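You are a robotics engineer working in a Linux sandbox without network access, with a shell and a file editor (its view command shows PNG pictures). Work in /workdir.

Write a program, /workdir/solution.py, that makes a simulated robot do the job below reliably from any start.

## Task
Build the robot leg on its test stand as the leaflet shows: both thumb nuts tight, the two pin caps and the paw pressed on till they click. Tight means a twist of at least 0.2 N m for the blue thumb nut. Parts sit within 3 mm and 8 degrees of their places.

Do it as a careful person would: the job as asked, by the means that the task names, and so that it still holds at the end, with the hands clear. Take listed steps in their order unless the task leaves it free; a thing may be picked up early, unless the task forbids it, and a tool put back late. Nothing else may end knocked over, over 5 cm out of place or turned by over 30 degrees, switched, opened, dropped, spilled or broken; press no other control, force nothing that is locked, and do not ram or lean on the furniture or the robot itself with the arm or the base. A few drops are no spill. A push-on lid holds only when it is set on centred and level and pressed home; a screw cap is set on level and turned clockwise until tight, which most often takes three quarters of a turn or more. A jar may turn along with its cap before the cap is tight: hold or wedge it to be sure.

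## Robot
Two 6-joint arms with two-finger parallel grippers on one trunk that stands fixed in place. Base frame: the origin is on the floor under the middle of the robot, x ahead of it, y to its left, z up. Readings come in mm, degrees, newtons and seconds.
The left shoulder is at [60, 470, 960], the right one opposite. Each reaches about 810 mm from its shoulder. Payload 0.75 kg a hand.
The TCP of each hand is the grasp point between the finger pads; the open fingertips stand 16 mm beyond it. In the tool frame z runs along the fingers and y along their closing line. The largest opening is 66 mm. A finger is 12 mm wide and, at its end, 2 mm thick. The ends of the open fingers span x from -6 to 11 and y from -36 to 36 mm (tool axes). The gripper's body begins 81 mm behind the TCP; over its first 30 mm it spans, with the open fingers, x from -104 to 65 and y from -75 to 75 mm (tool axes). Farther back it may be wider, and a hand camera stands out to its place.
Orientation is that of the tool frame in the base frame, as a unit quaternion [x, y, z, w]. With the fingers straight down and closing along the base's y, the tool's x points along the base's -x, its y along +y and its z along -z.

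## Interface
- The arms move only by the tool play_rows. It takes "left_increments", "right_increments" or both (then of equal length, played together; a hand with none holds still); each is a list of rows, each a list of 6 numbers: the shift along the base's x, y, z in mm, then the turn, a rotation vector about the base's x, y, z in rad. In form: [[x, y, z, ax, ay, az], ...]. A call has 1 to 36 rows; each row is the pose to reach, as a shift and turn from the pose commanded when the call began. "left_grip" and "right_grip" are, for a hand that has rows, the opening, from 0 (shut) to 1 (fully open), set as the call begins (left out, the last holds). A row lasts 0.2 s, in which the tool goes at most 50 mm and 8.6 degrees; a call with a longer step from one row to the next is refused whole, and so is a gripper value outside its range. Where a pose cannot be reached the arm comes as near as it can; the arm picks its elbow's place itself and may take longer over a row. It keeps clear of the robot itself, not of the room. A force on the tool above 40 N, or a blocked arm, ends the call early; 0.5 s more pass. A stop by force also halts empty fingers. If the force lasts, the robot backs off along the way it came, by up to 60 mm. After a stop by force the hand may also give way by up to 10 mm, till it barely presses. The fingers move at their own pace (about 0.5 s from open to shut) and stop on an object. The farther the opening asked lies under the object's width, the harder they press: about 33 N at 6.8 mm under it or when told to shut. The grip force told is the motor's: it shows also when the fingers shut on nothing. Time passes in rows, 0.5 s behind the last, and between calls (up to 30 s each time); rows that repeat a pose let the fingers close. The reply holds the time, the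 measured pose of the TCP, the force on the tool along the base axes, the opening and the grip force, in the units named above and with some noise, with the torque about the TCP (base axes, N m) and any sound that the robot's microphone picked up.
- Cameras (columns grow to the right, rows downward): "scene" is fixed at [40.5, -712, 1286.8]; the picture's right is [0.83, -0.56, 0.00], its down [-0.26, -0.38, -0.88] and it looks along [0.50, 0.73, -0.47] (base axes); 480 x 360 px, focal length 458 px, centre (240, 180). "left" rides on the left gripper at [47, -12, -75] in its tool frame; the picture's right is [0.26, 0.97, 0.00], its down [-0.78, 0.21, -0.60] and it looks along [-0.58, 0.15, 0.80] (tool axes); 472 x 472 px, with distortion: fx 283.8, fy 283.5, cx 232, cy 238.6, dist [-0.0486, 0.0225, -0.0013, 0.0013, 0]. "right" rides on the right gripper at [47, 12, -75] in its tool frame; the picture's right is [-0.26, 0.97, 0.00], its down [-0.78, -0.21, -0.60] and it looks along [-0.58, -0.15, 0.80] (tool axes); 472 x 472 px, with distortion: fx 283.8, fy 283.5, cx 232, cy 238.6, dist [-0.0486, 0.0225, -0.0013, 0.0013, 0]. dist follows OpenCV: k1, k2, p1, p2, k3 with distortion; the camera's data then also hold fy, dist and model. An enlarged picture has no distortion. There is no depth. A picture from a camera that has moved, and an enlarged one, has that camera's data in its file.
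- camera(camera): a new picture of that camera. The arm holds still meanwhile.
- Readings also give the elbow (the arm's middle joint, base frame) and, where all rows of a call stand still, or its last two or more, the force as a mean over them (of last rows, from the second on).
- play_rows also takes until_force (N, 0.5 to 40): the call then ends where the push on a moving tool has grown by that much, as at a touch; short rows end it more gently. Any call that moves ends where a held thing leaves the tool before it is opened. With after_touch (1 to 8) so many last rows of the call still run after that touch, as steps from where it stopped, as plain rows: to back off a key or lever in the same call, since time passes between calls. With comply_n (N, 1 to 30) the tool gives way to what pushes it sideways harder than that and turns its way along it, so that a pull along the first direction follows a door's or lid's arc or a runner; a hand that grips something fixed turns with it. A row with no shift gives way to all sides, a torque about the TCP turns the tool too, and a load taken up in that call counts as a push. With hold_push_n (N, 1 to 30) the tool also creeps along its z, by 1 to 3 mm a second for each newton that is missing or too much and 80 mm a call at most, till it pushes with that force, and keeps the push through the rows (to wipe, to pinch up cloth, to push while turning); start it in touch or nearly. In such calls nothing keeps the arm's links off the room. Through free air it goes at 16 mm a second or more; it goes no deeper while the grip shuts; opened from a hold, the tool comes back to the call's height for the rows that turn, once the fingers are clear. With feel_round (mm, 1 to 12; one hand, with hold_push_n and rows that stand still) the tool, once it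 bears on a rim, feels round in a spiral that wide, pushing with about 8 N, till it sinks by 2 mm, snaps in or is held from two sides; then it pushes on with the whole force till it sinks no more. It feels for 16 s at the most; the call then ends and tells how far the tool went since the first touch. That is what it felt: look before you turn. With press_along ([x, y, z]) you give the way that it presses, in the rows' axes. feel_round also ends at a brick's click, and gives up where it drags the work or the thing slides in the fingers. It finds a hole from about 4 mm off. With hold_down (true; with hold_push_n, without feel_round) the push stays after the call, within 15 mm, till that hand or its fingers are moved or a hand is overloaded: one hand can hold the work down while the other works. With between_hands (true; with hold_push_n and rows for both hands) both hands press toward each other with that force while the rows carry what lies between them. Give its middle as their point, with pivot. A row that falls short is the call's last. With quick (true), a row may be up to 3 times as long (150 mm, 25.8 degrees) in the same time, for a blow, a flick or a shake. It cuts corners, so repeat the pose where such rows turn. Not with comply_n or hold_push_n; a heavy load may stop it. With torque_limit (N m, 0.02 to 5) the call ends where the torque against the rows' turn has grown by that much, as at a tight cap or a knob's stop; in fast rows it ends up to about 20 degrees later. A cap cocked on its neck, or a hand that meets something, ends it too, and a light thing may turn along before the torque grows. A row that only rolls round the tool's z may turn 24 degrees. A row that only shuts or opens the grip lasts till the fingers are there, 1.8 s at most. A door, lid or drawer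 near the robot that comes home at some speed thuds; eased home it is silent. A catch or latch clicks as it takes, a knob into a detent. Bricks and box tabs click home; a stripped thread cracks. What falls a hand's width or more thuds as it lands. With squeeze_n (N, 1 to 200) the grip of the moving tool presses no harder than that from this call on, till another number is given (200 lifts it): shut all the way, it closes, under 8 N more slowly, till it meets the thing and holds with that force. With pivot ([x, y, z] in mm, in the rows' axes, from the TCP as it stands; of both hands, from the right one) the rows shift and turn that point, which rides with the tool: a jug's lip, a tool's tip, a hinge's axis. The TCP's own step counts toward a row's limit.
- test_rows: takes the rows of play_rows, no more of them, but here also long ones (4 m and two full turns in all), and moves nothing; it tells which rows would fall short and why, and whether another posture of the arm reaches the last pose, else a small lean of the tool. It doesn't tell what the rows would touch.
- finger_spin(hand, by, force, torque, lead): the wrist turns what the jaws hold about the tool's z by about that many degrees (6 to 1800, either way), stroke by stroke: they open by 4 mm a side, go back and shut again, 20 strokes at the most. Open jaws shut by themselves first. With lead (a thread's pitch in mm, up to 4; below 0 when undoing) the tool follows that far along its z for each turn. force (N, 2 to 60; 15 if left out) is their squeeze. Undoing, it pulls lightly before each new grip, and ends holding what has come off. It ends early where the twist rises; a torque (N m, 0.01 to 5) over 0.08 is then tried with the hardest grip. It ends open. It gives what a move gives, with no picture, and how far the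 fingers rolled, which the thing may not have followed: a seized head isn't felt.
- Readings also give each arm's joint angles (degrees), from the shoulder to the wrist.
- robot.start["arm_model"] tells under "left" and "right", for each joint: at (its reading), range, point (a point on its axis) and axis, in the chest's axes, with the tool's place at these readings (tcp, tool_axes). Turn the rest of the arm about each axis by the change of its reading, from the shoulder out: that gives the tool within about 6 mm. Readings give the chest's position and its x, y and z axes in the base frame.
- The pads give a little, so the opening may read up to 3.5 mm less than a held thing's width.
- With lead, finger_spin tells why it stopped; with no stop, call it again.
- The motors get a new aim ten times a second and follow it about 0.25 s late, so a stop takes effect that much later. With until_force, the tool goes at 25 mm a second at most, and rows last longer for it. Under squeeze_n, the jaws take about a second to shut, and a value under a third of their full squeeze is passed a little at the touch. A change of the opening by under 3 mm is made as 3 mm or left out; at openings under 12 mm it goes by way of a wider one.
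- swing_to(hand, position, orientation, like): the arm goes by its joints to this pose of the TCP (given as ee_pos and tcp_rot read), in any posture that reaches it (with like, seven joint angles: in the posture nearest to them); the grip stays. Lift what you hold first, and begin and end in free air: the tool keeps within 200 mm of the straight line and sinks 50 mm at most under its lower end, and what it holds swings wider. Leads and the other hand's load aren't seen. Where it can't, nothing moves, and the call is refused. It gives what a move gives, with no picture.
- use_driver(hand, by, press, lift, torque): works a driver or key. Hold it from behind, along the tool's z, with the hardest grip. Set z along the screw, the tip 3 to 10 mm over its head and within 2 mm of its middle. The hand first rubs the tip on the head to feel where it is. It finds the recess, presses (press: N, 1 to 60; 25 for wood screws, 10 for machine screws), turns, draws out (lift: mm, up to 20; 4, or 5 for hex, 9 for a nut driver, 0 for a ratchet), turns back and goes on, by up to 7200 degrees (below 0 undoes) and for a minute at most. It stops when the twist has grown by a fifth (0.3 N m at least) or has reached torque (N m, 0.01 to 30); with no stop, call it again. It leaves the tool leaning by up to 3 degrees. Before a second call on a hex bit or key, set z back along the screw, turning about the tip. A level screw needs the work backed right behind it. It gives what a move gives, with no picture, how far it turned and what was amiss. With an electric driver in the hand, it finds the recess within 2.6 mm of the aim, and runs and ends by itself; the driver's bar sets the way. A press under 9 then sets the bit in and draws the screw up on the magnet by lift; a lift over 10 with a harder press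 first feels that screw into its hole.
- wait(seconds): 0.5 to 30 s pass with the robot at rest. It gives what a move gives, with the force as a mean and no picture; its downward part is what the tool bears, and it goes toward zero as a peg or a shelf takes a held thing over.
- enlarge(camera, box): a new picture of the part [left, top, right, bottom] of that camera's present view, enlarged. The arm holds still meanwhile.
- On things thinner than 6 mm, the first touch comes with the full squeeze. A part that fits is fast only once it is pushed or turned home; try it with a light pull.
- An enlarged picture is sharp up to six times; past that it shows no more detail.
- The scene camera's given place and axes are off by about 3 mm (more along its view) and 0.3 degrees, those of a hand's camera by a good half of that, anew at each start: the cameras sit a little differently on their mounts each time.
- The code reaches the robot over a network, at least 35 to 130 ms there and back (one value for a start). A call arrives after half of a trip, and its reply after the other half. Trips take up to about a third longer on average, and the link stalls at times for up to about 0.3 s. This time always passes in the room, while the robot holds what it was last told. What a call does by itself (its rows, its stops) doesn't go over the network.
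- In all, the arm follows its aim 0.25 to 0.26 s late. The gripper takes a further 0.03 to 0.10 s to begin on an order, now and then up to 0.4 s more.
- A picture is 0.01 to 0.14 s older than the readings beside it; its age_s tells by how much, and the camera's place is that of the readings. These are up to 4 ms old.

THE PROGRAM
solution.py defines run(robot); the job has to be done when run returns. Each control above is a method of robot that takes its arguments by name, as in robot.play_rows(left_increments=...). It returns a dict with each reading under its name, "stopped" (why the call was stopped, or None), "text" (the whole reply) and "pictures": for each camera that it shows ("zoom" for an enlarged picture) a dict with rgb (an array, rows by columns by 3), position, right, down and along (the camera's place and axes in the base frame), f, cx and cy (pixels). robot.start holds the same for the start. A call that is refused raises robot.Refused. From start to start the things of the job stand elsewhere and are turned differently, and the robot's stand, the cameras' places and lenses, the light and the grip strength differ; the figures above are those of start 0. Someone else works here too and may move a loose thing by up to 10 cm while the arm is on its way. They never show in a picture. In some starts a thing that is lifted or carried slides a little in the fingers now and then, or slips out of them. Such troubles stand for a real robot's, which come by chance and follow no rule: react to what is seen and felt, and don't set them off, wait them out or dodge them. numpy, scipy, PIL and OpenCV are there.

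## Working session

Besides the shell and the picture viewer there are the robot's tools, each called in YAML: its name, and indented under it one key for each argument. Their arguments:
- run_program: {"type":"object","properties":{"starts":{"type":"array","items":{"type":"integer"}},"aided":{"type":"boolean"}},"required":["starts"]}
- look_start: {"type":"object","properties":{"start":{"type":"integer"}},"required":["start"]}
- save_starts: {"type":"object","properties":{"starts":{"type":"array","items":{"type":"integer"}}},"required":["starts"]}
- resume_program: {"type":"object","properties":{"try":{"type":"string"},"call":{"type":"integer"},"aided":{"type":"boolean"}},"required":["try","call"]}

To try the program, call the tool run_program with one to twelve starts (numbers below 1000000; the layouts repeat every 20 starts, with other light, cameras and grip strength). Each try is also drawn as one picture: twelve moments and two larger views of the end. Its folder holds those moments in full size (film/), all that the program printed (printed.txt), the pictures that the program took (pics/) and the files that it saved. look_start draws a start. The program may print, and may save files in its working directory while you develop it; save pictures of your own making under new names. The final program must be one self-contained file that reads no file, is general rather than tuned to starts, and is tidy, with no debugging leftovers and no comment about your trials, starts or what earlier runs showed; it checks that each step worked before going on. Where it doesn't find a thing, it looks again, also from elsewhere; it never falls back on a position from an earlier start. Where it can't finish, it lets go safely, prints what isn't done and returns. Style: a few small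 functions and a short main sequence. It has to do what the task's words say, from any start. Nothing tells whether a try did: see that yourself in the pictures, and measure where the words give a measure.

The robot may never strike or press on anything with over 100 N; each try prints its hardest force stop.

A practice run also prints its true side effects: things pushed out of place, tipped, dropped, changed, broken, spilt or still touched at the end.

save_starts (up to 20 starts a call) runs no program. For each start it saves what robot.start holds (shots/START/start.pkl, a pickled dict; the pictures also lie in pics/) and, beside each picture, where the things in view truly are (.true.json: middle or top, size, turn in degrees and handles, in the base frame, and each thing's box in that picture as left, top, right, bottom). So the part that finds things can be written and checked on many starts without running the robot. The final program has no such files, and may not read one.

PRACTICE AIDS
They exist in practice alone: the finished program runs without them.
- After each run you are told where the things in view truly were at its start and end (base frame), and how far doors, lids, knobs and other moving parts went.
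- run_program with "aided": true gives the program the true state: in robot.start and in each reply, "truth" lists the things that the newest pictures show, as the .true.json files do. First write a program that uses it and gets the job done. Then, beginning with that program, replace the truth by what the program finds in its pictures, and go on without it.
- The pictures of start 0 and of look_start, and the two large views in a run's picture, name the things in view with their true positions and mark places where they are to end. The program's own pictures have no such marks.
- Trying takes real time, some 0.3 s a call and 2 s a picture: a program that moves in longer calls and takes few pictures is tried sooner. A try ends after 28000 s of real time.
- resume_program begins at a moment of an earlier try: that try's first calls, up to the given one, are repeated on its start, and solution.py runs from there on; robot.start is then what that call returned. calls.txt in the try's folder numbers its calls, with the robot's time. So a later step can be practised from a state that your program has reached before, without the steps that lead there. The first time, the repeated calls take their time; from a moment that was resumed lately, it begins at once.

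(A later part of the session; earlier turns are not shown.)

```bash
cd /workdir; ls; ./rep 031 160 | head -150
```

```text
an.py
armfit.py
b2.pkl
bun.py
bund.py
bund2.py
bund3.py
cl2.py
clo.py
dbg.py
dev.py
exp
fing.py
kp.py
ls.py
mk
models_dev.py
mont.py
off.py
old_fit.py
old_geo.py
p0.txt
p1.pkl
p1.txt
pics
reach.py
rec0.pkl
rec1.pkl
rep
runs
sh
shots
solution.py
sq
src
start0
sub.py
t_cal.py
t_col.py
t_dim.py
t_dim2.py
t_dim3.py
t_gam.py
t_noise.py
t_ov.py
t_plan.py
t_rec.py
t_rec2.py
t_stock.py
v
== runs/031_start61 7 STATE 6 call 477 t 722 cpu 205
5:TROUBLE the fingers missed the bearing
5: poke left 20 [-.2 .1 -2.1 -0 -.1 -0]
6:NOT SEATED
6:NOT SEATED
6:NOT SEATED
6:NOT SEATED
6:TROUBLE no rod is to be seen
6:TROUBLE no rod is to be seen
6:GIVE UP 6 the rod could not be fitted
== runs/031_start67 16 STATE 15 call 996 t 1589 cpu 244
7: heard snap
8: heard snap
12:STOP stopped in row 4 (left hand): the torque grew by the amount asked; the commanded pose is now the measured one
12: twist left 180 0 turned 2174 [-.16, -.14, -.36] 24.1
12:STOP stopped in row 5 (left hand): the torque grew by the amount asked; the commanded pose is now the measured one
12: twist left 180 0 turned 16 [-.16, -.02, -.37] 24.3
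13:STOP stopped in row 5 (left hand): the torque grew by the amount asked; the commanded pose is now the measured one
13: twist left 180 0 turned 2360 [-.09, .16, -.27] 24.7
13:STOP stopped in row 6 (left hand): the torque grew by the amount asked; the commanded pose is now the measured one
13: twist left 180 0 turned 23 [0, .13, -.28] 24.5
14: heard snap
15:DONE
== runs/031_start70 16 STATE 15 call 1223 t 1924 cpu 300
3:TROUBLE the bearing is no longer where it was
5:TROUBLE the bearing is no longer where it was
7: heard snap
8: heard snap
11:STOP stopped in row 9 (left hand): the held thing left the tool; the commanded pose is now the measured one
11:TROUBLE the left arm stopped: stopped in row 9 (left hand): the held thing left the tool; the commanded pose is now the measured one
12:STOP stopped in row 8 (left hand): the torque grew by the amount asked; the commanded pose is now the measured one
12: twist left 180 0 turned 2193 [-.16, -.02, -.13] 24.6
12:STOP stopped in row 9 (left hand): the torque grew by the amount asked; the commanded pose is now the measured one
12: twist left 180 0 turned 34 [-.08, 0, -.19] 24.6
13:STOP stopped in row 19 (left hand): the torque grew by the amount asked; the commanded pose is now the measured one
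13: twist left 180 0 turned 2249 [-.07, .04, -.13] 24.6
13:STOP stopped in row 3 (left hand): the torque grew by the amount asked; the commanded pose is now the measured one
13: twist left 180 0 turned 185 [-.04, .05, -.19] 24.6
13:STOP stopped in row 3 (left hand): the torque grew by the amount asked; the commanded pose is now the measured one
13: twist left 180 0 turned 7 [.05, .11, -.18] 24.6
14: heard snap
15:DONE
== runs/031_start75 16 STATE 15 call 1097 t 1684 cpu 272
3: poke left 0 [2.3 -1.2 .1 0 -.2 -.2]
4:TROUBLE the shin is not clearly seen in the fingers
7: heard snap
8: heard snap
12:STOP stopped in row 5 (left hand): the torque grew by the amount asked; the commanded pose is now the measured one
12: twist left 180 0 turned 2180 [-.06, 0, -.35] 24.3
12:STOP stopped in row 3 (left hand): the torque grew by the amount asked; the commanded pose is now the measured one
12: twist left 180 0 turned 4 [-.05, .1, -.32] 24.8
13:STOP stopped in row 12 (left hand): the torque grew by the amount asked; the commanded pose is now the measured one
13: twist left 180 0 turned 2216 [.02, -.01, -.31] 24.6
13:STOP stopped in row 7 (left hand): the torque grew by the amount asked; the commanded pose is now the measured one
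13: twist left 180 0 turned 28 [-.07, -.08, -.26] 24.2
14: heard snap
15:DONE
== runs/031_start78 16 STATE 15 call 1127 t 1730 cpu 283
7: heard snap
8: heard snap
12:STOP stopped in row 6 (left hand): the torque grew by the amount asked; the commanded pose is now the measured one
12: twist left 180 0 turned 2185 [-.06, .08, -.28] 24.2
12:STOP stopped in row 3 (left hand): the torque grew by the amount asked; the commanded pose is now the measured one
12: twist left 180 0 turned 4 [0, .07, -.23] 24.4
13:STOP stopped in row 3 (left hand): the torque grew by the amount asked; the commanded pose is now the measured one
13: twist left 180 10 turned 2172 [-.18, -.12, -.29] 24.2
13:STOP stopped in row 4 (left hand): the torque grew by the amount asked; the commanded pose is now the measured one
13: twist left 180 10 turned 13 [-.1, -.13, -.27] 24.2
14: heard snap
15:DONE
```

```bash
cd /workdir; cat src/h_cell.py src/i_build.py src/j_main.py
```

```text
# ---------------------------------------------------------------- the work place

# point looked at, distance, roll and lean of the hand
SURVEY = dict(
    left=[((440, 410), 330, 0, (0, 0)), ((430, 380), 300, 110, (0, -15)), ((470, 400), 300, -100, (20, 10)),
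          ((400, 130), 360, -20, (-5, 0)), ((470, 80), 330, 130, (20, 10)), ((440, 60), 340, -110, (15, -20)),
          ((540, 60), 360, 30, (15, 15)), ((330, 40), 330, 70, (5, -15))],
    right=[((340, -240), 330, -40, (0, 0)), ((450, -280), 300, 100, (5, -15)), ((600, -230), 330, -20, (5, 0)),
           ((440, -170), 300, -130, (20, 15)), ((340, -60), 330, 40, (0, -10)), ((460, 40), 360, 130, (25, 10)),
           ((580, -70), 340, -70, (15, 0)), ((410, -170), 310, -10, (-8, 0))])
LOOK_ALIKES = ("servo", "paw"), ("bearing", "cap", "spacer"), ("shin", "cover", "frame")
DOWN = np.diag([-1., 1, -1])


class Part(Thing):
    """A part of the leg: its last pose, how clearly it was seen, its place on the stand and the grip on it."""

    def __init__(self, name):
        super().__init__(name, KINDS[name].shape)
        self.kind, self.clarity = KINDS[name], 0
        self.last = self.place = self.grip = self.width = None


def padded(points, margin):
    return points + unit(points - points.mean(0)) * margin


def bulk(arm):
    """Points on the hand and on what it holds, in the tool's frame."""
    return np.vstack([HAND, apply(inv(arm.load.grip), arm.load.shape.probes)]) if arm.load else HAND


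def viewing(arm, point, distance, roll, lean, ray=(-.27, 0, 1)):
    """The tool's pose from which its camera sees the point along this ray of the tool."""
    reach = point - arm.shoulder[:3, 3]
    R = rot(Z * np.arctan2(reach[1], reach[0])) @ rot(np.r_[lean[1], -lean[0], 0] * DEG) @ rot(Z * roll * DEG) @ DOWN
    return pose(point - R @ (unit(np.array(ray)) * distance + arm.mount[:3, 3]), R)


class Cell:
    """Both arms and all that is known about the things on the table."""

    def __init__(self, robot, names):
        self.arms, self.parked = [Arm(robot, "left"), Arm(robot, "right")], set()
        self.parts = [Part(name) for name in sorted(names, key=lambda name: -KINDS[name].shape.radius)]
        self.things, self.built, self.stand, self.boards = [], {}, None, []

    def known(self, without=None):
        return [thing for thing in self.things if thing is not without and thing.T is not None]

    def ground(self, without=None):
        return Ground(self.known(without))

    def screens(self, without=None):
        return [(thing.shape, thing.T, -.1) for thing in self.known(without)]

    def clicks(self):
        return sum(arm.clicks for arm in self.arms)

    def park(self, arm):
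        if arm not in self.parked:
            self.travel(arm, pose((280, 440 * arm.sign, 1120), DOWN), park=True)
            self.parked.add(arm)

    def travel(self, arm, T, grip=None, park=False):
        """Takes the hand, and a part in it, to T over everything on the table."""
        if not park:
            self.park(self.arms[arm is self.arms[0]])
            self.parked.discard(arm)
        arm.anchor()
        ground, hand = self.ground(), bulk(arm)

        def rise(tool):
            return max(ground.depths(tool, hand, [25])[0] + 15, TABLE + 60 - apply(tool, hand)[:, 2].min(), 0)

        def joints(tool):
            return arm.joints(tool).clip(LOWEST_JOINTS, HIGHEST_JOINTS)

        start, end = joints(raised(arm.tool(), rise(arm.tool()))), joints(raised(T, rise(T)))
        path = np.linspace(start, end, int((abs(end - start) * [1, 1, 1, .5, .5, .5]).max() / 3) + 2)
        for q in [*path, *path]:
            q[1] += rise(arm.tool(q)) / forward(q)[1][2, 1]
        arm.play([q + arm.sag(q) + arm.trim for q in [*path, path[-1]]], grip)
        if not park:
            arm.move(T, pace=20)

    def overlook(self):
        """Pictures of the whole table from both hands."""
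        views = []
        for arm in self.arms:
            for point, *posture in SURVEY[arm.side]:
                self.travel(arm, viewing(arm, np.array([*point, TABLE + 10.]), *posture), grip=66)
                views.append(arm.look())
            arm.green = board_green(views[-len(SURVEY[arm.side]):])
        return views

    def survey(self):
        """Finds the stand and the boards, from them the arms' errors, and then the parts."""
        views = self.overlook()
        overview = Overview(views)
        self.stand = Thing("stand", STAND, overview.find(STAND, 480, 110, 200, range(0, 360, 6))[1])
        self.boards = [Thing("board", BOARD, overview.find(BOARD, 480, y, 140, range(-120, -59, 5))[1]) for y in (390, -190)]
        landmarks = [self.stand, *self.boards]
        for search in 45, 15, 0:
            agreed = calibrate(self.arms, views, landmarks, sight(views, landmarks, search))
        if agreed < .5:
            raise Trouble("the stand and the boards are not clearly seen")
        for arm in self.arms:
            arm.blind = 1.5
        for view in views:
            view.place()
        foot = Overview(views).find(LEAFLET_FOOT, 720, 110, 130, range(-15, 16, 5))[1]
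        self.things = [*landmarks, Thing("leaflet", LEAFLET, foot), Thing("cradles", CRADLES, self.boards[0].T), *self.parts]
        log('agreed', agreed, foot[:2, 3])  # DEV
        self.take_stock(views)

    def observe(self, points, other=None, without=None):
        """A close, slanting picture of these points past the other things, from another side than an other view."""
        centre, ground, choices = points.mean(0), self.ground(), []
        distance = max(165, 2 * norm(points - centre, axis=1).max())
        for arm in self.arms:
            tools = np.array([viewing(arm, centre, distance * k, roll, (lean, 0), arm.mount[:3, 2])
                              for k in (1, 1.3, 1.7) for roll in range(0, 360, 20) for lean in range(-15, 50, 15)])
            eyes = (tools @ arm.mount)[:, :3, 3]
            sights = unit(eyes - centre)
            costs = strain(arm, tools) + 20 * (sights[:, 2] - .78) ** 2 + norm(eyes - centre, axis=1) / 150
            costs += .3 * (arm in self.parked) + 1e3 * (ground.depths(tools, HAND, [10])[0] > -12)
            if other:
                costs += 10 * (sights @ unit(other.T[:3, 3] - centre) - .6).clip(0)
            choices += [(cost, arm, tool) for cost, tool in zip(costs, tools) if cost < 1e3]

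        def cost(choice):
            return choice[0] - 4 * View.foreseen(*choice[1:]).shows(points, self.screens(without)).mean()

        if not choices:
            raise Trouble("no hand can look there")
        _, arm, tool = min(sorted(choices, key=first)[:60], key=cost)
        self.travel(arm, tool, grip=66)
        return arm.look(padded(points, 12))

    def observe_twice(self, points, without=None):
        one = self.observe(points, None, without)
        return one, self.observe(points, one, without)

    def track_stand(self, views):
        """Follows the stand, which stands loose, and what is built on it."""
        fit = Fit(STAND, self.stand.T, views, spread((2, 2, .01), (.01, .01, .5)), 3, self.screens(self.stand), .3)
        log('  stand', round(fit.score, 2), fit.count, g6(fit.T, self.stand.T)[[0, 1, 5]])  # DEV
        if fit.score > .2:
            self.stand.T = fit.T
            for part in self.parts:
                if part.place is not None and part.T is not None:
                    part.T = fit.T @ part.place

    def take_stock(self, views):
        """Has a close look at whatever these views show that may be a missing part."""
        ruled_out = []
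        for part in [*self.parts] * 3:
            if part.T is None:
                yaws = [0] if part.kind.round else range(0, 360, 8)
                area, T = Overview(views, self.known() + ruled_out, 2).find(part.shape, 490, 80, 600, yaws, (9, 20, 30))
                log('area', part.name, round(area))  # DEV
                if area > 5 and not self.identify(part, T):
                    ruled_out.append(Thing("nothing", SPOT, flat(*apply(T, part.shape.middle)[:2], TABLE)))

    def identify(self, part, T):
        """Looks from two sides at what may be this part at T, and notes which missing part it is and how it lies."""
        point = np.r_[apply(T, part.shape.middle)[:2], TABLE + 18]
        points = ring(28, point[2], *point[:2], 12) if part.shape.radius < 50 else apply(raised(T, 12), part.shape.probes[::5])
        try:
            views = self.observe_twice(points)
        except Trouble:
            return False
        alike = next((names for names in LOOK_ALIKES if part.name in names), [part.name])
        missing = {other.name: other for other in [*self.parts, part] if other.name in alike and other.T is None}
        score, T, part = max([(*recognise(other.kind, views, point, self.known(), self.ground()), other)
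                              for other in missing.values()], key=first)
        log(shown(part.shape, T, views), 'identify', part.name, round(score, 2), apply(T, part.shape.middle), round(np.arccos(np.clip(T[2, 2], -1, 1)) / DEG))  # DEV
        middle = apply(T, [part.shape.middle])
        if score < .3 or any(other.shape.inside(apply(inv(other.T), middle), -1)[0] for other in self.known()):
            return False
        part.T, part.last, part.clarity = T, T, score
        return True

    def find(self, name):
        """A loose part of this name. Parts that went missing are looked for where they were, then everywhere."""
        lost = [part for part in self.parts if part.T is None and part.last is not None]
        for part in lost:
            if part.T is None and not self.identify(part, part.last):
                part.last = None
        for again in range(3):
            loose = [part for part in self.parts if part.name == name and part.place is None and part.T is not None]
            if loose and (again or all(part.T is not None for part in lost)):
                return max(loose, key=lambda part: abs(part.T[2, 2]) + part.clarity / 10)
            if again < 2:
                self.take_stock(self.overlook())
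        raise Trouble(f"no {name} is to be seen")

    def resting_places(self, part, ground):
        """Poses in which the part could be put down for a new grip, where both arms reach it."""
        near_edge = min(apply(board.T, board.shape.corners)[:, 0].min() for board in self.boards)
        cells = np.mgrid[near_edge:620:5, -200:240:5].reshape(2, -1).T.astype(int)
        heights = ground.grown[1]
        steps = cv2.morphologyEx(heights, cv2.MORPH_GRADIENT, np.ones((3, 3))) > .5
        room = cv2.distanceTransform((~steps).astype("u1"), cv2.DIST_L2, 3)[tuple((cells - ground.CORNER).T)]
        level = heights[tuple((cells - ground.CORNER).T)]
        far = np.max([norm(cells - arm.shoulder[:2, 3], axis=1) for arm in self.arms], 0)
        on_stand = STAND.inside(apply(inv(self.stand.T), np.c_[cells, level - 1]))
        best = np.argmax(np.minimum(room - part.shape.radius, 40) - (far - 560).clip(0) / 4 - 40 * on_stand - 1e3 * (level > TABLE + 12))
        ups = [Z] if part.last[2, 2] > -.3 or part.name in ("bearing", "spacer") else [Z, Y]
        for up in ups:
            for yaw in [0] if part.kind.round and up is Z else range(0, 360, 30):
                T = flat(*cells[best], level[best], yaw) @ pose(R=swing(up, Z)) @ pose(-part.shape.middle)
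                yield raised(T, level[best] - apply(T, part.shape.corners)[:, 2].min())

    def route(self, part, goal, drop):
        """The arm and grip with which to take the part, and the pose to take it to: the goal or a resting place."""
        kind, ground = part.kind, self.ground(part)

        def costs(T, drop=0):
            return options(self.arms, ground, kind, T, kind.grips, kind.widths, drop)

        (take, tools, _), leave = costs(part.T), costs(goal, drop)[0] + kind.costs
        routes = [(take + leave, goal)]
        if routes[0][0].min() > leave.min() + 1.5:
            rests = list(self.resting_places(part, ground))
            holds = [costs(T)[0] for T in rests]
            onward = [(hold + leave).min() + 1.2 for hold in holds]
            onward = [min(own, *[(hold + other + kind.costs).min() + then + 1.2 for other, then in zip(holds, onward)])
                      for hold, own in zip(holds, onward)]
            routes += [(take + hold + kind.costs + then, T) for hold, then, T in zip(holds, onward, rests)]
        cost, T = min(routes, key=lambda route: route[0].min())
        log('route', part.name, np.round([r[0].min() for r in routes], 1), leave.min(1))  # DEV
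        if not np.isfinite(cost.min()):
            raise Trouble(f"no way to grip the {part.name}")
        a, g = np.unravel_index(cost.argmin(), cost.shape)
        return self.arms[a], tools[a, g], kind.widths[g], T

    def measure(self, arm, thing, shift, turn, reach, around=None):
        """Looks at a thing that lies still, or at the piece of it around some points, and fits it anew."""
        view = arm.look(padded(apply(thing.T, thing.shape.corners) if around is None else around, reach))
        if arm.load:
            view.screens.append((arm.load.shape, view.tool @ inv(arm.load.grip), 1))
        fit = locate(view, thing.shape, thing.T, spread(shift, turn), reach, self.screens(thing))
        log(shown(thing.shape, fit.T, [view], self.screens(thing), thing.T), 'measure', thing.name, round(fit.score, 2), fit.count, g6(fit.T, thing.T))  # DEV
        return fit

    def measure_in_hand(self, arm):
        """Sees how the part sits in the fingers, where it can slide and tip but not turn sideways."""
        part, fits = arm.load, []
        view = arm.look(padded(apply(arm.tool() @ inv(part.grip), part.shape.corners), 8))
        for tip in 0, 3, -3, 7, -7, 13, -13, 22, -22:
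            fits.append(locate(view, part.shape, view.tool @ about(Z * 12, Y * tip * DEG) @ inv(part.grip),
                               spread((2, 1, 2), (.7, 1.5, 1.5)), 6, frame=view.tool @ pose(Z * 12)))
            if fits[0].score > .75 * part.clarity:
                break
        fit = max(fits, key=lambda fit: fit.score + .03 * (fit is fits[0]))
        log(shown(part.shape, fit.T, [view], (), view.tool @ inv(part.grip)), 'in hand', part.name, round(fit.score, 2), f'/{part.clarity:.2f}', fit.count, g6(inv(view.tool) @ fit.T, inv(part.grip)), arm.opening)  # DEV
        if fit.score < .35 * part.clarity:
            raise Trouble(f"the {part.name} is not clearly seen in the fingers")
        part.grip = inv(fit.T) @ view.tool

    def vantage(self, arm, hover, targets):
        """A pose at or beside the hover pose from which the camera sees most of some things near some points."""
        def sees(tool):
            if not np.isfinite(strain(arm, raised(tool, -25))) or ground.depths(tool, bulk(arm), [6])[0] > -6:
                return 0
            view, seen = View.foreseen(arm, tool), []
            load = [(arm.load.shape, tool @ inv(arm.load.grip), 2)] if arm.load else []
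            for thing, point in targets:
< truncated lines 273-321 >
....middle) - apply(held, part.shape.middle)
            tool = pose(shift) @ arm.tool()
            tool = raised(tool, self.ground().depths(tool, bulk(arm), [3])[0])
        self.travel(arm, raised(tool, 20))
        arm.move(raised(tool, 6), pace=5)
        arm.settle(raised(tool, 3), within=1.5, tries=2)
        arm.move(raised(tool, -1), pace=2, learn=False)
        log('  down', gap(arm.tool(), tool) / [1, 1, 1, DEG, DEG, DEG])  # DEV
        part.last, part.place = arm.tool() @ inv(part.grip), None
        self.let_go(arm)

    def fetch(self, name, place):
        """Gets a part into a hand, gripped so that it can go to its place; gives the arm."""
        for _ in range(4):
            part, goal = self.find(name), self.stand.T @ place
            arm, tool, width, T = self.route(part, goal, 6)
            self.pick(arm, part, tool, width)
            if T is goal:
                return arm
            self.put_down(arm, [T])
        raise Trouble(f"the {name} does not come to lie right")

    def free_hands(self):
        """After a step that went wrong: puts down what is held, opens the fingers and lifts them."""
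        for arm in self.arms:
            if arm.load and arm.opening > arm.load.width - 5:
                self.put_down(arm, list(self.resting_places(arm.load, self.ground())))
            elif arm not in self.parked:
                self.let_go(arm)
                self.park(arm)


# ---------------------------------------------------------------- putting the parts in their places


class Step:
    """A part's place on the stand, the height over it at which it meets what guides it, and those guides."""

    def __init__(self, name, x, y, z, entry, *guides):
        self.name, self.place, self.entry = name, flat(x, y, z), entry
        self.guides, self.points = [guide for guide, *_ in guides], np.array([[*point, z + entry] for _, *point in guides])
        self.tips_frame = x == KNEE
        self.depth = min(entry - 2.5, 7.5) if self.tips_frame else 2.5


CRANK_PIN, SHIN_PIN = (SHAFT + LEVER[0], LEVER[1]), (KNEE + LEVER[0], LEVER[1])
FOOT_PIN, PRONGS = apply(FORK, [(100, 0, 0), (73, 0, 0)])[:, :2]
LEAFLET_STEPS = [
    Step("frame", 0, 0, 38, 46, ("stand", 0, 0), ("stand", MID, 0)),
    Step("servo", 42, 0, 19, 27, ("frame", 25, 0), ("frame", 60, 0)),
    Step("crank", SHAFT, 0, 55, 8, ("servo", SHAFT, 0)),
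    Step("bearing", KNEE, 0, 46, 25.5, ("frame", KNEE, 0)),
    Step("shin", KNEE, 0, 48, 7, ("bearing", KNEE, 0), ("stand", *PRONGS)),
    Step("bearing", KNEE, 0, 57, 14.5, ("shin", KNEE, 0)),
    Step("rod", *CRANK_PIN, 63, 13, ("crank", *CRANK_PIN), ("shin", *SHIN_PIN)),
    *[Step("cap", *point, 69, 7, ("rod", *point)) for point in (CRANK_PIN, SHIN_PIN)],
    *[Step("spacer", x, 0, 46, 38, ("stand", x, 0)) for x in (0, MID)],
    Step("cover", 0, 0, 66, 18, ("stand", 0, 0), ("stand", MID, 0)),
    *[Step("nut", x, 0, 72, 12, ("cover", x, 0)) for x in (0, MID)],
    Step("paw", *FOOT_PIN, 63, 10, ("shin", *FOOT_PIN))]


PUSH_FITS = "cap", "paw"
SEATED = 1.7        # a part counts as seated up to this height over its place
TIGHT = .26         # newton metres


def aim(cell, arm, step):
    """Looks at the guides and the held part; gives the tool's pose that truly sets the one on the other."""
    cost, tool, rise = cell.hold_at(arm, cell.stand.T @ step.place, 9)
    if not np.isfinite(cost):
        raise Trouble(f"the {step.name} sits badly in the fingers")
    goal, meant, found = tool @ inv(arm.load.grip), apply(cell.stand.T, step.points), []
    guides = [cell.built.get(guide, cell.stand) for guide in step.guides]
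    cell.travel(arm, cell.vantage(arm, raised(tool, max(step.entry + 20, 42)), list(zip(guides, meant))))
    cell.measure_in_hand(arm)
    for thing, point in zip(guides, meant):
        around = ring(42 if thing is cell.stand else 25, point[2] - 12, *point[:2], 8)
        found.append(apply(cell.measure(arm, thing, (1, 1, .5), (.1, .1, .5), 2, around).T @ inv(thing.T), point))
    log('  guides', (found - meant).ravel(), 'rise', round(rise, 1), 'tilt', round(np.arccos(-tool[2, 2]) / DEG))  # DEV
    turn = swing(*[unit((points[-1] - points[0]) * [1, 1, 0]) for points in (meant, found)])
    tool = pose(np.mean(found, 0), turn) @ pose(-meant.mean(0)) @ goal @ arm.load.grip
    return tool, apply(inv(tool), np.array(found) - Z * step.entry), rise


def offset(arm, tool, points):
    """How far these points of the hand are from where they would be at the tool's pose."""
    return (apply(arm.tool(), points) - apply(tool, points)).mean(0)


def slide_in(arm, step, tool, points):
    """Lowers the held part onto its guides and rubs it lightly round on them; tells whether it dropped in."""
    def show(t): log('  ', t, (apply(arm.tool(), points) - apply(tool, points)).ravel(), arm.reply.get(arm.side + '_force'))  # DEV
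    arm.move(raised(tool, step.entry + 20), pace=12)
    arm.move(raised(tool, step.entry + 6), pace=5)
    arm.settle(raised(tool, step.entry + 4), points, .7, 3)
    show('settled')  # DEV
    arm.load.place = step.place
    for radius in (.7, 1.3) if step.tips_frame else ():
        arm.bear(raised(tool, step.entry - .5), .5, radius)
        show('pre')  # DEV
    arm.move(raised(tool, step.entry - step.depth - 1.5), pace=2, learn=False)
    for radius in .5, 1, 1.4, 1.8, 2.3, 0:
        show(f'r{radius}')  # DEV
        height = offset(arm, tool, points)[2]
        if height < step.entry - step.depth or not radius:
            return height < step.entry - step.depth
        arm.bear(raised(tool, height), 1.2, radius)


def lower(arm, tool, points, floor):
    """Lowers a part along its guides in short steps, and shakes it where it sticks."""
    *aside, height = offset(arm, tool, points)
    tool, stuck = pose((*aside, 0)) @ tool, 0
    while height > floor + 1.2 and stuck < 3:
        arm.move(raised(tool, max(height - 8, floor - 1)), pace=3, learn=False)
        before, height = height, offset(arm, tool, points)[2]
        if height > max(before - 2.5, floor + 1.2):
            stuck += 1
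            arm.bear(raised(tool, height), 1 + stuck, .6 * stuck)
            height = offset(arm, tool, points)[2]
    log('   lower', stuck, (apply(arm.tool(), points) - apply(tool, points)).ravel(), arm.reply.get(arm.side + '_force'))  # DEV


def press(arm, most):
    """Presses straight down, harder each time up to so many newtons, till something clicks."""
    tool, clicks = arm.tool(), arm.clicks
    for push in np.linspace(0, most, int(most / 3) + 1)[1:]:
        arm.bear(raised(tool, arm.tool()[2, 3] - tool[2, 3]), push, rows=2)
        log('   press', push, gap(arm.tool(), tool)[:3], arm.reply.get(arm.side + '_force'))  # DEV
        if arm.clicks > clicks:
            break
    arm.bear(arm.tool(), 0, rows=2)


def insert(cell, arm, step):
    """Sets the held part on its guides and lets it go there."""
    for _ in range(2):
        tool, points, rise = aim(cell, arm, step)
        if slide_in(arm, step, tool, points):
            break
        arm.move(raised(tool, step.entry + 15), pace=5)
    else:
        raise Trouble(f"the {step.name} does not find its guides")
    if step.name in PUSH_FITS:
        press(arm, 15)
    elif step.name != "nut":
        lower(arm, tool, points, max(rise, step.entry - 12 if step.tips_frame else 0, 2))
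    cell.let_go(arm)


def inspect(cell, part, step):
    """Looks from two sides; gives the part's heights over its seat at the guides, or None if it is not on them."""
    part.T = goal = cell.stand.T @ step.place
    seats = apply(cell.stand.T, step.points - Z * step.entry)
    points = apply(goal, part.shape.probes[::5]) if part.shape.radius > 50 else ring(45, seats[0, 2], *seats.mean(0)[:2], 12)
    views = cell.observe_twice(np.vstack([points, seats + Z * (step.entry + 10)]), part)
    cell.track_stand(views)
    goal, screens = cell.stand.T @ step.place, cell.screens(part)
    across = np.cross(Z, unit(seats[-1] - seats[0]))
    guesses = [raised(about(seats.mean(0), across * tilt * DEG) @ goal, height) for height in np.arange(0, step.entry + 2, 2)
               for tilt in ((0, 1.5, -1.5, 3, -3, 4.5, -4.5) if across.any() else [0])]
    met = np.sum([[peaks[0][0] for peaks in sweep(view, part.shape, guesses, 1, screens)] for view in views], 0)
    score, T = max([agree(part.shape, guesses[k], views, spread(2, 3), screens) for k in {0, *np.argsort(-met)[:3]}], key=first)
    misses = apply(T @ inv(step.place), step.points - Z * step.entry) - apply(cell.stand.T, step.points - Z * step.entry)
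    log(shown(part.shape, T, views, screens), 'inspect', part.name, round(score, 2), f'/{part.clarity:.2f}', misses.ravel(), g6(T, goal)[3:], 'TRUE', true_offset(cell, part, step))  # DEV
    part.last, part.T = T, T if score > .4 * part.clarity else None
    if part.T is not None and norm(misses[:, :2], axis=1).max() < 3.5 and misses[:, 2].max() < step.entry - 2.5:
        return misses[:, 2]
    return None


def poke(cell, part, point, push):
    """Presses a part down at a point of its top with both fingertips, which straddle any pin there."""
    opening = dict(spacer=11, shin=25, cap=0, paw=0).get(part.name, 13)
    tips = [pose(R=rot(Y * tilt * DEG) @ DOWN) @ pose((np.clip(tilt / 3, -5, 5) - 2.85, 0, -17)) for tilt in range(-50, 51, 10)]
    tools = (pose(point) @ turns(Z, 15)[:, None] @ tips).reshape(-1, 4, 4)
    crowding = cell.ground().crowding(raised(tools, 3), np.full(len(tools), opening), 0, 3)[0]
    costs = np.array([strain(arm, tools) + crowding for arm in cell.arms])
    if not np.isfinite(costs.min()):
        raise Trouble(f"no hand can press on the {part.name}")
    a, k = np.unravel_index(costs.argmin(), costs.shape)
    arm, tool = cell.arms[a], tools[k]
    cell.travel(arm, raised(tool, 45), grip=opening)
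    arm.move(raised(tool, 25))
    arm.settle(raised(tool, 22), within=1, tries=3)
    arm.move(raised(tool, 4), pace=4)
    arm.settle(raised(tool, 3), within=.8, tries=2)
    arm.move(raised(tool, -1), pace=2, learn=False)
    log('  poke', arm.side, round(np.arccos(-tool[2, 2]) / DEG), g6(arm.tool(), tool))  # DEV
    press(arm, push)
    arm.move(raised(arm.tool(), 45))


def plan_strokes(cell, part, T):
    """The arm, the grip and the angle of the longest easy stroke that turns a nut at T clockwise."""
    kind, choices = part.kind, []
    easy = (kind.grips[:, 2, 2] < -.5) & (kind.costs < .4)
    tools = T @ turns(-Z, 10)[:, None] @ kind.grips[easy]
    crowding = cell.ground(part).crowding(tools.reshape(-1, 4, 4), np.full(tools[..., 0, 0].size, kind.widths[0]), SLACK)[0]
    for arm in cell.arms:
        costs, q = strain(arm, tools) + crowding.reshape(36, -1) + kind.costs[easy], arm.joints(tools)
        total = costs
        for n in range(1, 19):
            smooth = abs(np.roll(q, -n, 0) - np.roll(q, 1 - n, 0)).max(-1) < 40
            total = total + np.where(smooth, np.roll(costs, -n, 0), np.inf)
            k = np.unravel_index(total.argmin(), total.shape)
            choices.append((total[k] / (n + 1) + 12 / n, arm, tools[k], 10 * n))
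    cost, *plan = min(choices, key=first)
    if not np.isfinite(cost):
        raise Trouble("no hand can turn the nut")
    return plan


def twist(cell, part, step, height):
    """Turns a nut, so high over its seat, stroke by stroke till it is tight; gives the degrees that took."""
    goal = cell.stand.T @ step.place
    arm, tool, stroke = plan_strokes(cell, part, goal)
    opening, turned = part.kind.widths[0] + SLACK, 0

    def at(angle, done):
        return raised(about(goal[:3, 3], -Z * angle * DEG) @ tool, max(height - done / 360, 0))

    cell.travel(arm, raised(at(0, 0), 30), grip=opening)
    arm.move(raised(at(0, 0), 5), pace=5)
    arm.settle(at(0, 0), within=1, tries=3)
    while turned < 360 * (max(height, 0) + 2.5):
        arm.grip(0)
        arm.follow([at(a, turned + a) for a in np.arange(5, stroke + 1, 5)], learn=False, torque_limit=TIGHT)
        if arm.adrift:
            turned -= rotvec(arm.tool() @ inv(tool))[2] / DEG
            break
        turned += stroke
        arm.grip(opening)
        arm.follow([at(a, turned) for a in np.linspace(stroke, 0, stroke // 7 + 2)[1:]])
    log('  twist', arm.side, stroke, round(np.arccos(-tool[2, 2]) / DEG), 'turned', round(turned), arm.reply[arm.side + '_torque'], arm.opening)  # DEV
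    cell.let_go(arm)
    return turned


def seat(cell, part, step, clicks=0):
    """Checks a part on its guides and presses or screws it home; tells whether it stays there."""
    fast = step.name not in (*PUSH_FITS, "nut")
    for push in (15, 21, 27, 0) if step.name in PUSH_FITS else (3, 6, 9, 0):
        if step.tips_frame and not seat(cell, cell.built["frame"], LEAFLET_STEPS[0]):
            cell.built["frame"].T = cell.stand.T @ LEAFLET_STEPS[0].place
        heights = inspect(cell, part, step)
        if heights is None:
            return False
        fast |= step.name in PUSH_FITS and cell.clicks() > clicks
        if fast and heights.max() < SEATED:
            part.T = cell.stand.T @ step.place
            return True
        if push and step.name == "nut":
            fast = twist(cell, part, step, heights.max()) < 45
        elif push:
            rise = step.place[2, 3] + heights.max() + part.shape.solids[0][:, 2].max()
            poke(cell, part, apply(cell.stand.T, [*step.points[heights.argmax(), :2], rise]), push)
    if step.name in (*PUSH_FITS, "nut"):
        print(f"Not sure that the {step.name} is fast.")
    return step.name in (*PUSH_FITS, "nut") or heights.max() < 3


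def carry_out(cell, step):
    """Does one step of the leaflet, and does it again where it did not work."""
    part, clicks = None, cell.clicks()
    for _ in range(6):
        try:
            if part is None or part.place is None:
                arm = cell.fetch(step.name, step.place)
                part = arm.load
                insert(cell, arm, step)
            if seat(cell, part, step, clicks):
                cell.built[step.name] = part
                return
            part.place = None
            log('NOT SEATED')  # DEV
        except (Trouble, cell.arms[0].robot.Refused) as trouble:
            log('TROUBLE', trouble)  # DEV
            print(f"Trying again: {trouble}.")
            with contextlib.suppress(Trouble):
                cell.free_hands()
                if part and step.tips_frame:
                    seat(cell, cell.built["frame"], LEAFLET_STEPS[0])
    raise Trouble(f"the {step.name} could not be fitted")


def run(robot):
    cell, steps = Cell(robot, [step.name for step in LEAFLET_STEPS]), list(LEAFLET_STEPS)
    try:
        cell.survey()
        while steps:
            carry_out(cell, steps[0])
            steps.pop(0)
    except (Trouble, robot.Refused) as trouble:
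        print(f"Giving up: {trouble}. Not fitted: {', '.join(step.name for step in steps)}.")
    for _ in range(3):
        with contextlib.suppress(Trouble, robot.Refused):
            cell.free_hands()
```

```bash
cd /workdir; sed -n 255,325p src/h_cell.py; cat exp/full.py; cat exp/log.py
```

```text
            fits.append(locate(view, part.shape, view.tool @ about(Z * 12, Y * tip * DEG) @ inv(part.grip),
                               spread((2, 1, 2), (.7, 1.5, 1.5)), 6, frame=view.tool @ pose(Z * 12)))
            if fits[0].score > .75 * part.clarity:
                break
        fit = max(fits, key=lambda fit: fit.score + .03 * (fit is fits[0]))
        log(shown(part.shape, fit.T, [view], (), view.tool @ inv(part.grip)), 'in hand', part.name, round(fit.score, 2), f'/{part.clarity:.2f}', fit.count, g6(inv(view.tool) @ fit.T, inv(part.grip)), arm.opening)  # DEV
        if fit.score < .35 * part.clarity:
            raise Trouble(f"the {part.name} is not clearly seen in the fingers")
        part.grip = inv(fit.T) @ view.tool

    def vantage(self, arm, hover, targets):
        """A pose at or beside the hover pose from which the camera sees most of some things near some points."""
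        def sees(tool):
            if not np.isfinite(strain(arm, raised(tool, -25))) or ground.depths(tool, bulk(arm), [6])[0] > -6:
                return 0
            view, seen = View.foreseen(arm, tool), []
            load = [(arm.load.shape, tool @ inv(arm.load.grip), 2)] if arm.load else []
            for thing, point in targets:
                points = apply(thing.T, thing.shape.probes)
                points = np.vstack([points[norm(points - point, axis=1) < 30][::2], ring(6, point[2], *point[:2], 12)])
                shown = view.shows(points, load, 30)
                seen.append(shown.mean() + shown[-12:].mean())
            return np.sqrt(seen).mean() - norm(tool[:2, 3] - hover[:2, 3]) / 500

        ground = self.ground()
        return max((pose(shift) @ hover for shift in [Z * 0, *ring(20, 0, n=8), *ring(35, 5, n=12), *ring(50, 10, n=12)]), key=sees)

    def pick(self, arm, part, tool, width):
        """Looks at the part once more, grips it, lifts it and sees how it sits."""
        self.travel(arm, self.vantage(arm, raised(tool, 45), [(part, apply(tool, Z * 10))]), grip=66)
        fit = self.measure(arm, part, (3, 3, 2), (.7, .7, 3), 12)
        tool, part.last, part.T = fit.T @ inv(part.T) @ tool, fit.T, None
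        if fit.score < .45 * part.clarity:
            raise Trouble(f"the {part.name} is no longer where it was")
        up = unit(Z - tool[:3, 1] * tool[2, 1])
        arm.move(raised(tool, 40), grip=width + SLACK + 2)
        for height, pace in (22, 10), (8, 5), (1, 4):
            arm.move(pose(up * height) @ tool, pace)
        arm.settle(tool, within=1, tries=2)
        log('  at grip', arm.side, g6(arm.tool(), tool), 'tilt', round(np.arccos(-tool[2, 2]) / DEG), (inv(tool) @ part.last @ [*part.shape.middle, 1])[:3])  # DEV
        arm.grip(0)
        log('  shut', arm.opening, width, arm.reply[arm.side + '_grip_force'], gap(arm.tool(), tool)[:3])  # DEV
        if not -4 < arm.opening - width < 2:
            raise Trouble(f"the fingers missed the {part.name}")
        arm.load, part.grip, part.width = part, inv(part.last) @ arm.tool(), width
        part.grip = part.grip @ pose(Y * (inv(part.grip) @ inv(part.last) @ tool)[1, 3])
        arm.move(raised(arm.tool(), 50))
        self.measure_in_hand(arm)

    def hold_at(self, arm, goal, drop):
        """What it costs to set the held part at the goal, the tool's pose for it, and how far above that it must stay."""
        part = arm.load
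        found = options([arm], self.ground(), part.kind, goal, part.grip[None], np.array([part.width]), drop)
        return [value[0, 0] for value in found]

    def let_go(self, arm):
        arm.grip(arm.opening + SLACK + 1)
        arm.load = None
        arm.move(raised(arm.tool(), 45))

    def put_down(self, arm, places):
        """Puts the held part down at the best of these poses, or as it hangs if none of them can be reached."""
        part = arm.load
        cost, tool, _ = min([self.hold_at(arm, T, 5) for T in places], key=first)
        if not np.isfinite(cost):
            held = arm.tool() @ inv(part.grip)
            shift = apply(places[0], part.shape.middle) - apply(held, part.shape.middle)
            tool = pose(shift) @ arm.tool()
            tool = raised(tool, self.ground().depths(tool, bulk(arm), [3])[0])
        self.travel(arm, raised(tool, 20))
        arm.move(raised(tool, 6), pace=5)

RESUME=None;UPTO=15
def run(robot):
    robot=ROBOT[0]=Log(robot);cv2.setNumThreads(1);k=0;cell=None
    try:
        if RESUME: cell,k=restore(robot,RESUME)
        else: cell=Cell(robot,[s.name for s in LEAFLET_STEPS]);cell.survey()
        for k in range(k,UPTO):
            dump(cell,robot,k);carry_out(cell,LEAFLET_STEPS[k])
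        dump(cell,robot,UPTO);log('DONE')
    except (Trouble,robot.Refused) as e: log('GIVE UP',k,e);print('GIVE UP',k,e)
    except Exception:
        import traceback;log('CRASH',traceback.format_exc()[-700:]);print('CRASH')
    try: cell.free_hands()
    except Exception as e: log('END',e)
    robot.save()

import pickle, time
np.set_printoptions(precision=1, suppress=True, linewidth=200)
OUT = open('out.txt', 'w')
def log(*a): print(*a, file=OUT, flush=True)
class Log:
    def __init__(s,robot):
        s.base=0; s.r=robot; s.start=robot.start; s.Refused=robot.Refused; s.log=[('start',{},s.strip(robot.start))]
    def strip(s,r):
        d=dict(r)
        if d.get('pictures'): d['pictures']={k:{a:b for a,b in v.items() if a!='rgb'} for k,v in d['pictures'].items()}
        return d
    def __getattr__(s,n):
        f=getattr(s.r,n)
        def g(**k):
            t=time.time(); r=f(**k); d=s.strip(r); d['real']=time.time()-t; s.log.append((n,k,d)); return r
        return g
    def save(s): pickle.dump(s.log,open('log.pkl','wb'))
def down(yaw,tilt=0): return rot([0,0,yaw*DEG])@rot([0,-tilt*DEG,0])@np.diag([-1.,1,-1])
def truthpose(t):
    n=t['name'].split()[-1];sh=STAND if n=='stand' else KINDS[n].shape;R=rot(Z*t['yaw']*DEG);return pose(np.array(t['centre'])-R@sh.middle,R)
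NF=[0];KEEP=True
def nameof(shape): return [k for k,x in globals().items() if x is shape][0]
def pack(v,screens=()): return {**{k:getattr(v,k) for k in('T','f','centre','size','q','opening','tool')},'jpg':cv2.imencode('.png',v.rgb)[1],'side':v.arm.side,'green':v.arm.green,'screens':[(nameof(a),b,c) for a,b,c in [*v.screens,*screens]]}
def shown(shape,T,views,screens=(),guess=None):
    v=views[-1];im=v.rgb.copy();e=Edges(v,shape,T,.5,screens,most=300)
    if len(e.index):
        for u,w in zip(e.pixels,e.match(T,.15)[1]): cv2.circle(im,tuple(np.round(u*16).astype(int)),14,(0,255,0) if w>.25 else (255,0,0),-1,cv2.LINE_AA,4)
    NF[0]+=1;cv2.imwrite(f'fit{NF[0]:03d}.jpg',im[...,::-1])
    if KEEP: pickle.dump((nameof(shape),T,[pack(v,screens) for v in views],guess),open(f'fit{NF[0]:03d}.pkl','wb'))
    return f'#{NF[0]}'
def g6(A,B): return gap(A,B)/[1,1,1,DEG,DEG,DEG]
class PK(pickle.Pickler):
    def persistent_id(s,o):
        if isinstance(o,Shape): return ('S',nameof(o))
        if isinstance(o,Kind): return ('K',[k for k in KINDS if KINDS[k] is o][0])
        if isinstance(o,Log): return ('R',0)
        if isinstance(o,dict) and 'pictures' in o: return ('D',pickle.dumps({k:v for k,v in o.items() if k!='pictures'}))
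        if isinstance(o,type) and o.__name__ in('Cell','Arm','Part','Thing'): return ('C',o.__name__)
def dump(cell,robot,k):
    call=len(robot.log)-1+robot.base;PK(open(f'state{k}.pkl','wb')).dump((cell,k,call));log('STATE',k,'call',call,'t',round(time.time()-T0),'cpu',round(time.process_time()))
def restore(robot,f):
    u=pickle.Unpickler(open(f,'rb'));u.persistent_load=lambda p:{'S':lambda:globals()[p[1]],'C':lambda:globals()[p[1]],'K':lambda:KINDS[p[1]],'R':lambda:robot,'D':lambda:pickle.loads(p[1])}[p[0]]()
    cell,k,robot.base=u.load();return cell,k
T0=time.time();ROBOT=[None]
def true_offset(cell,part,step):
    tr=truths(ROBOT[0]);st=[t for t in tr if 'stand' in t['name']];ps=[t for t in tr if t['name'].split()[-1]==part.name]
    if not st or not ps: return ''
    S=truthpose(st[0]);o=[apply(inv(S),t['centre'])-apply(step.place,part.shape.middle) for t in ps];return min(o,key=norm).round().astype(int)
def truths(robot):
    out=[]
    for n,k,r in robot.log[::-1]:
        for t in r.get('truth') or []:
            if not any(t['name']==u['name'] and (t['name'].split()[-1] not in('bearing','cap','nut','spacer') or norm(np.subtract(t['centre'],u['centre']))<8) for u in out): out.append(t)
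    return out
```

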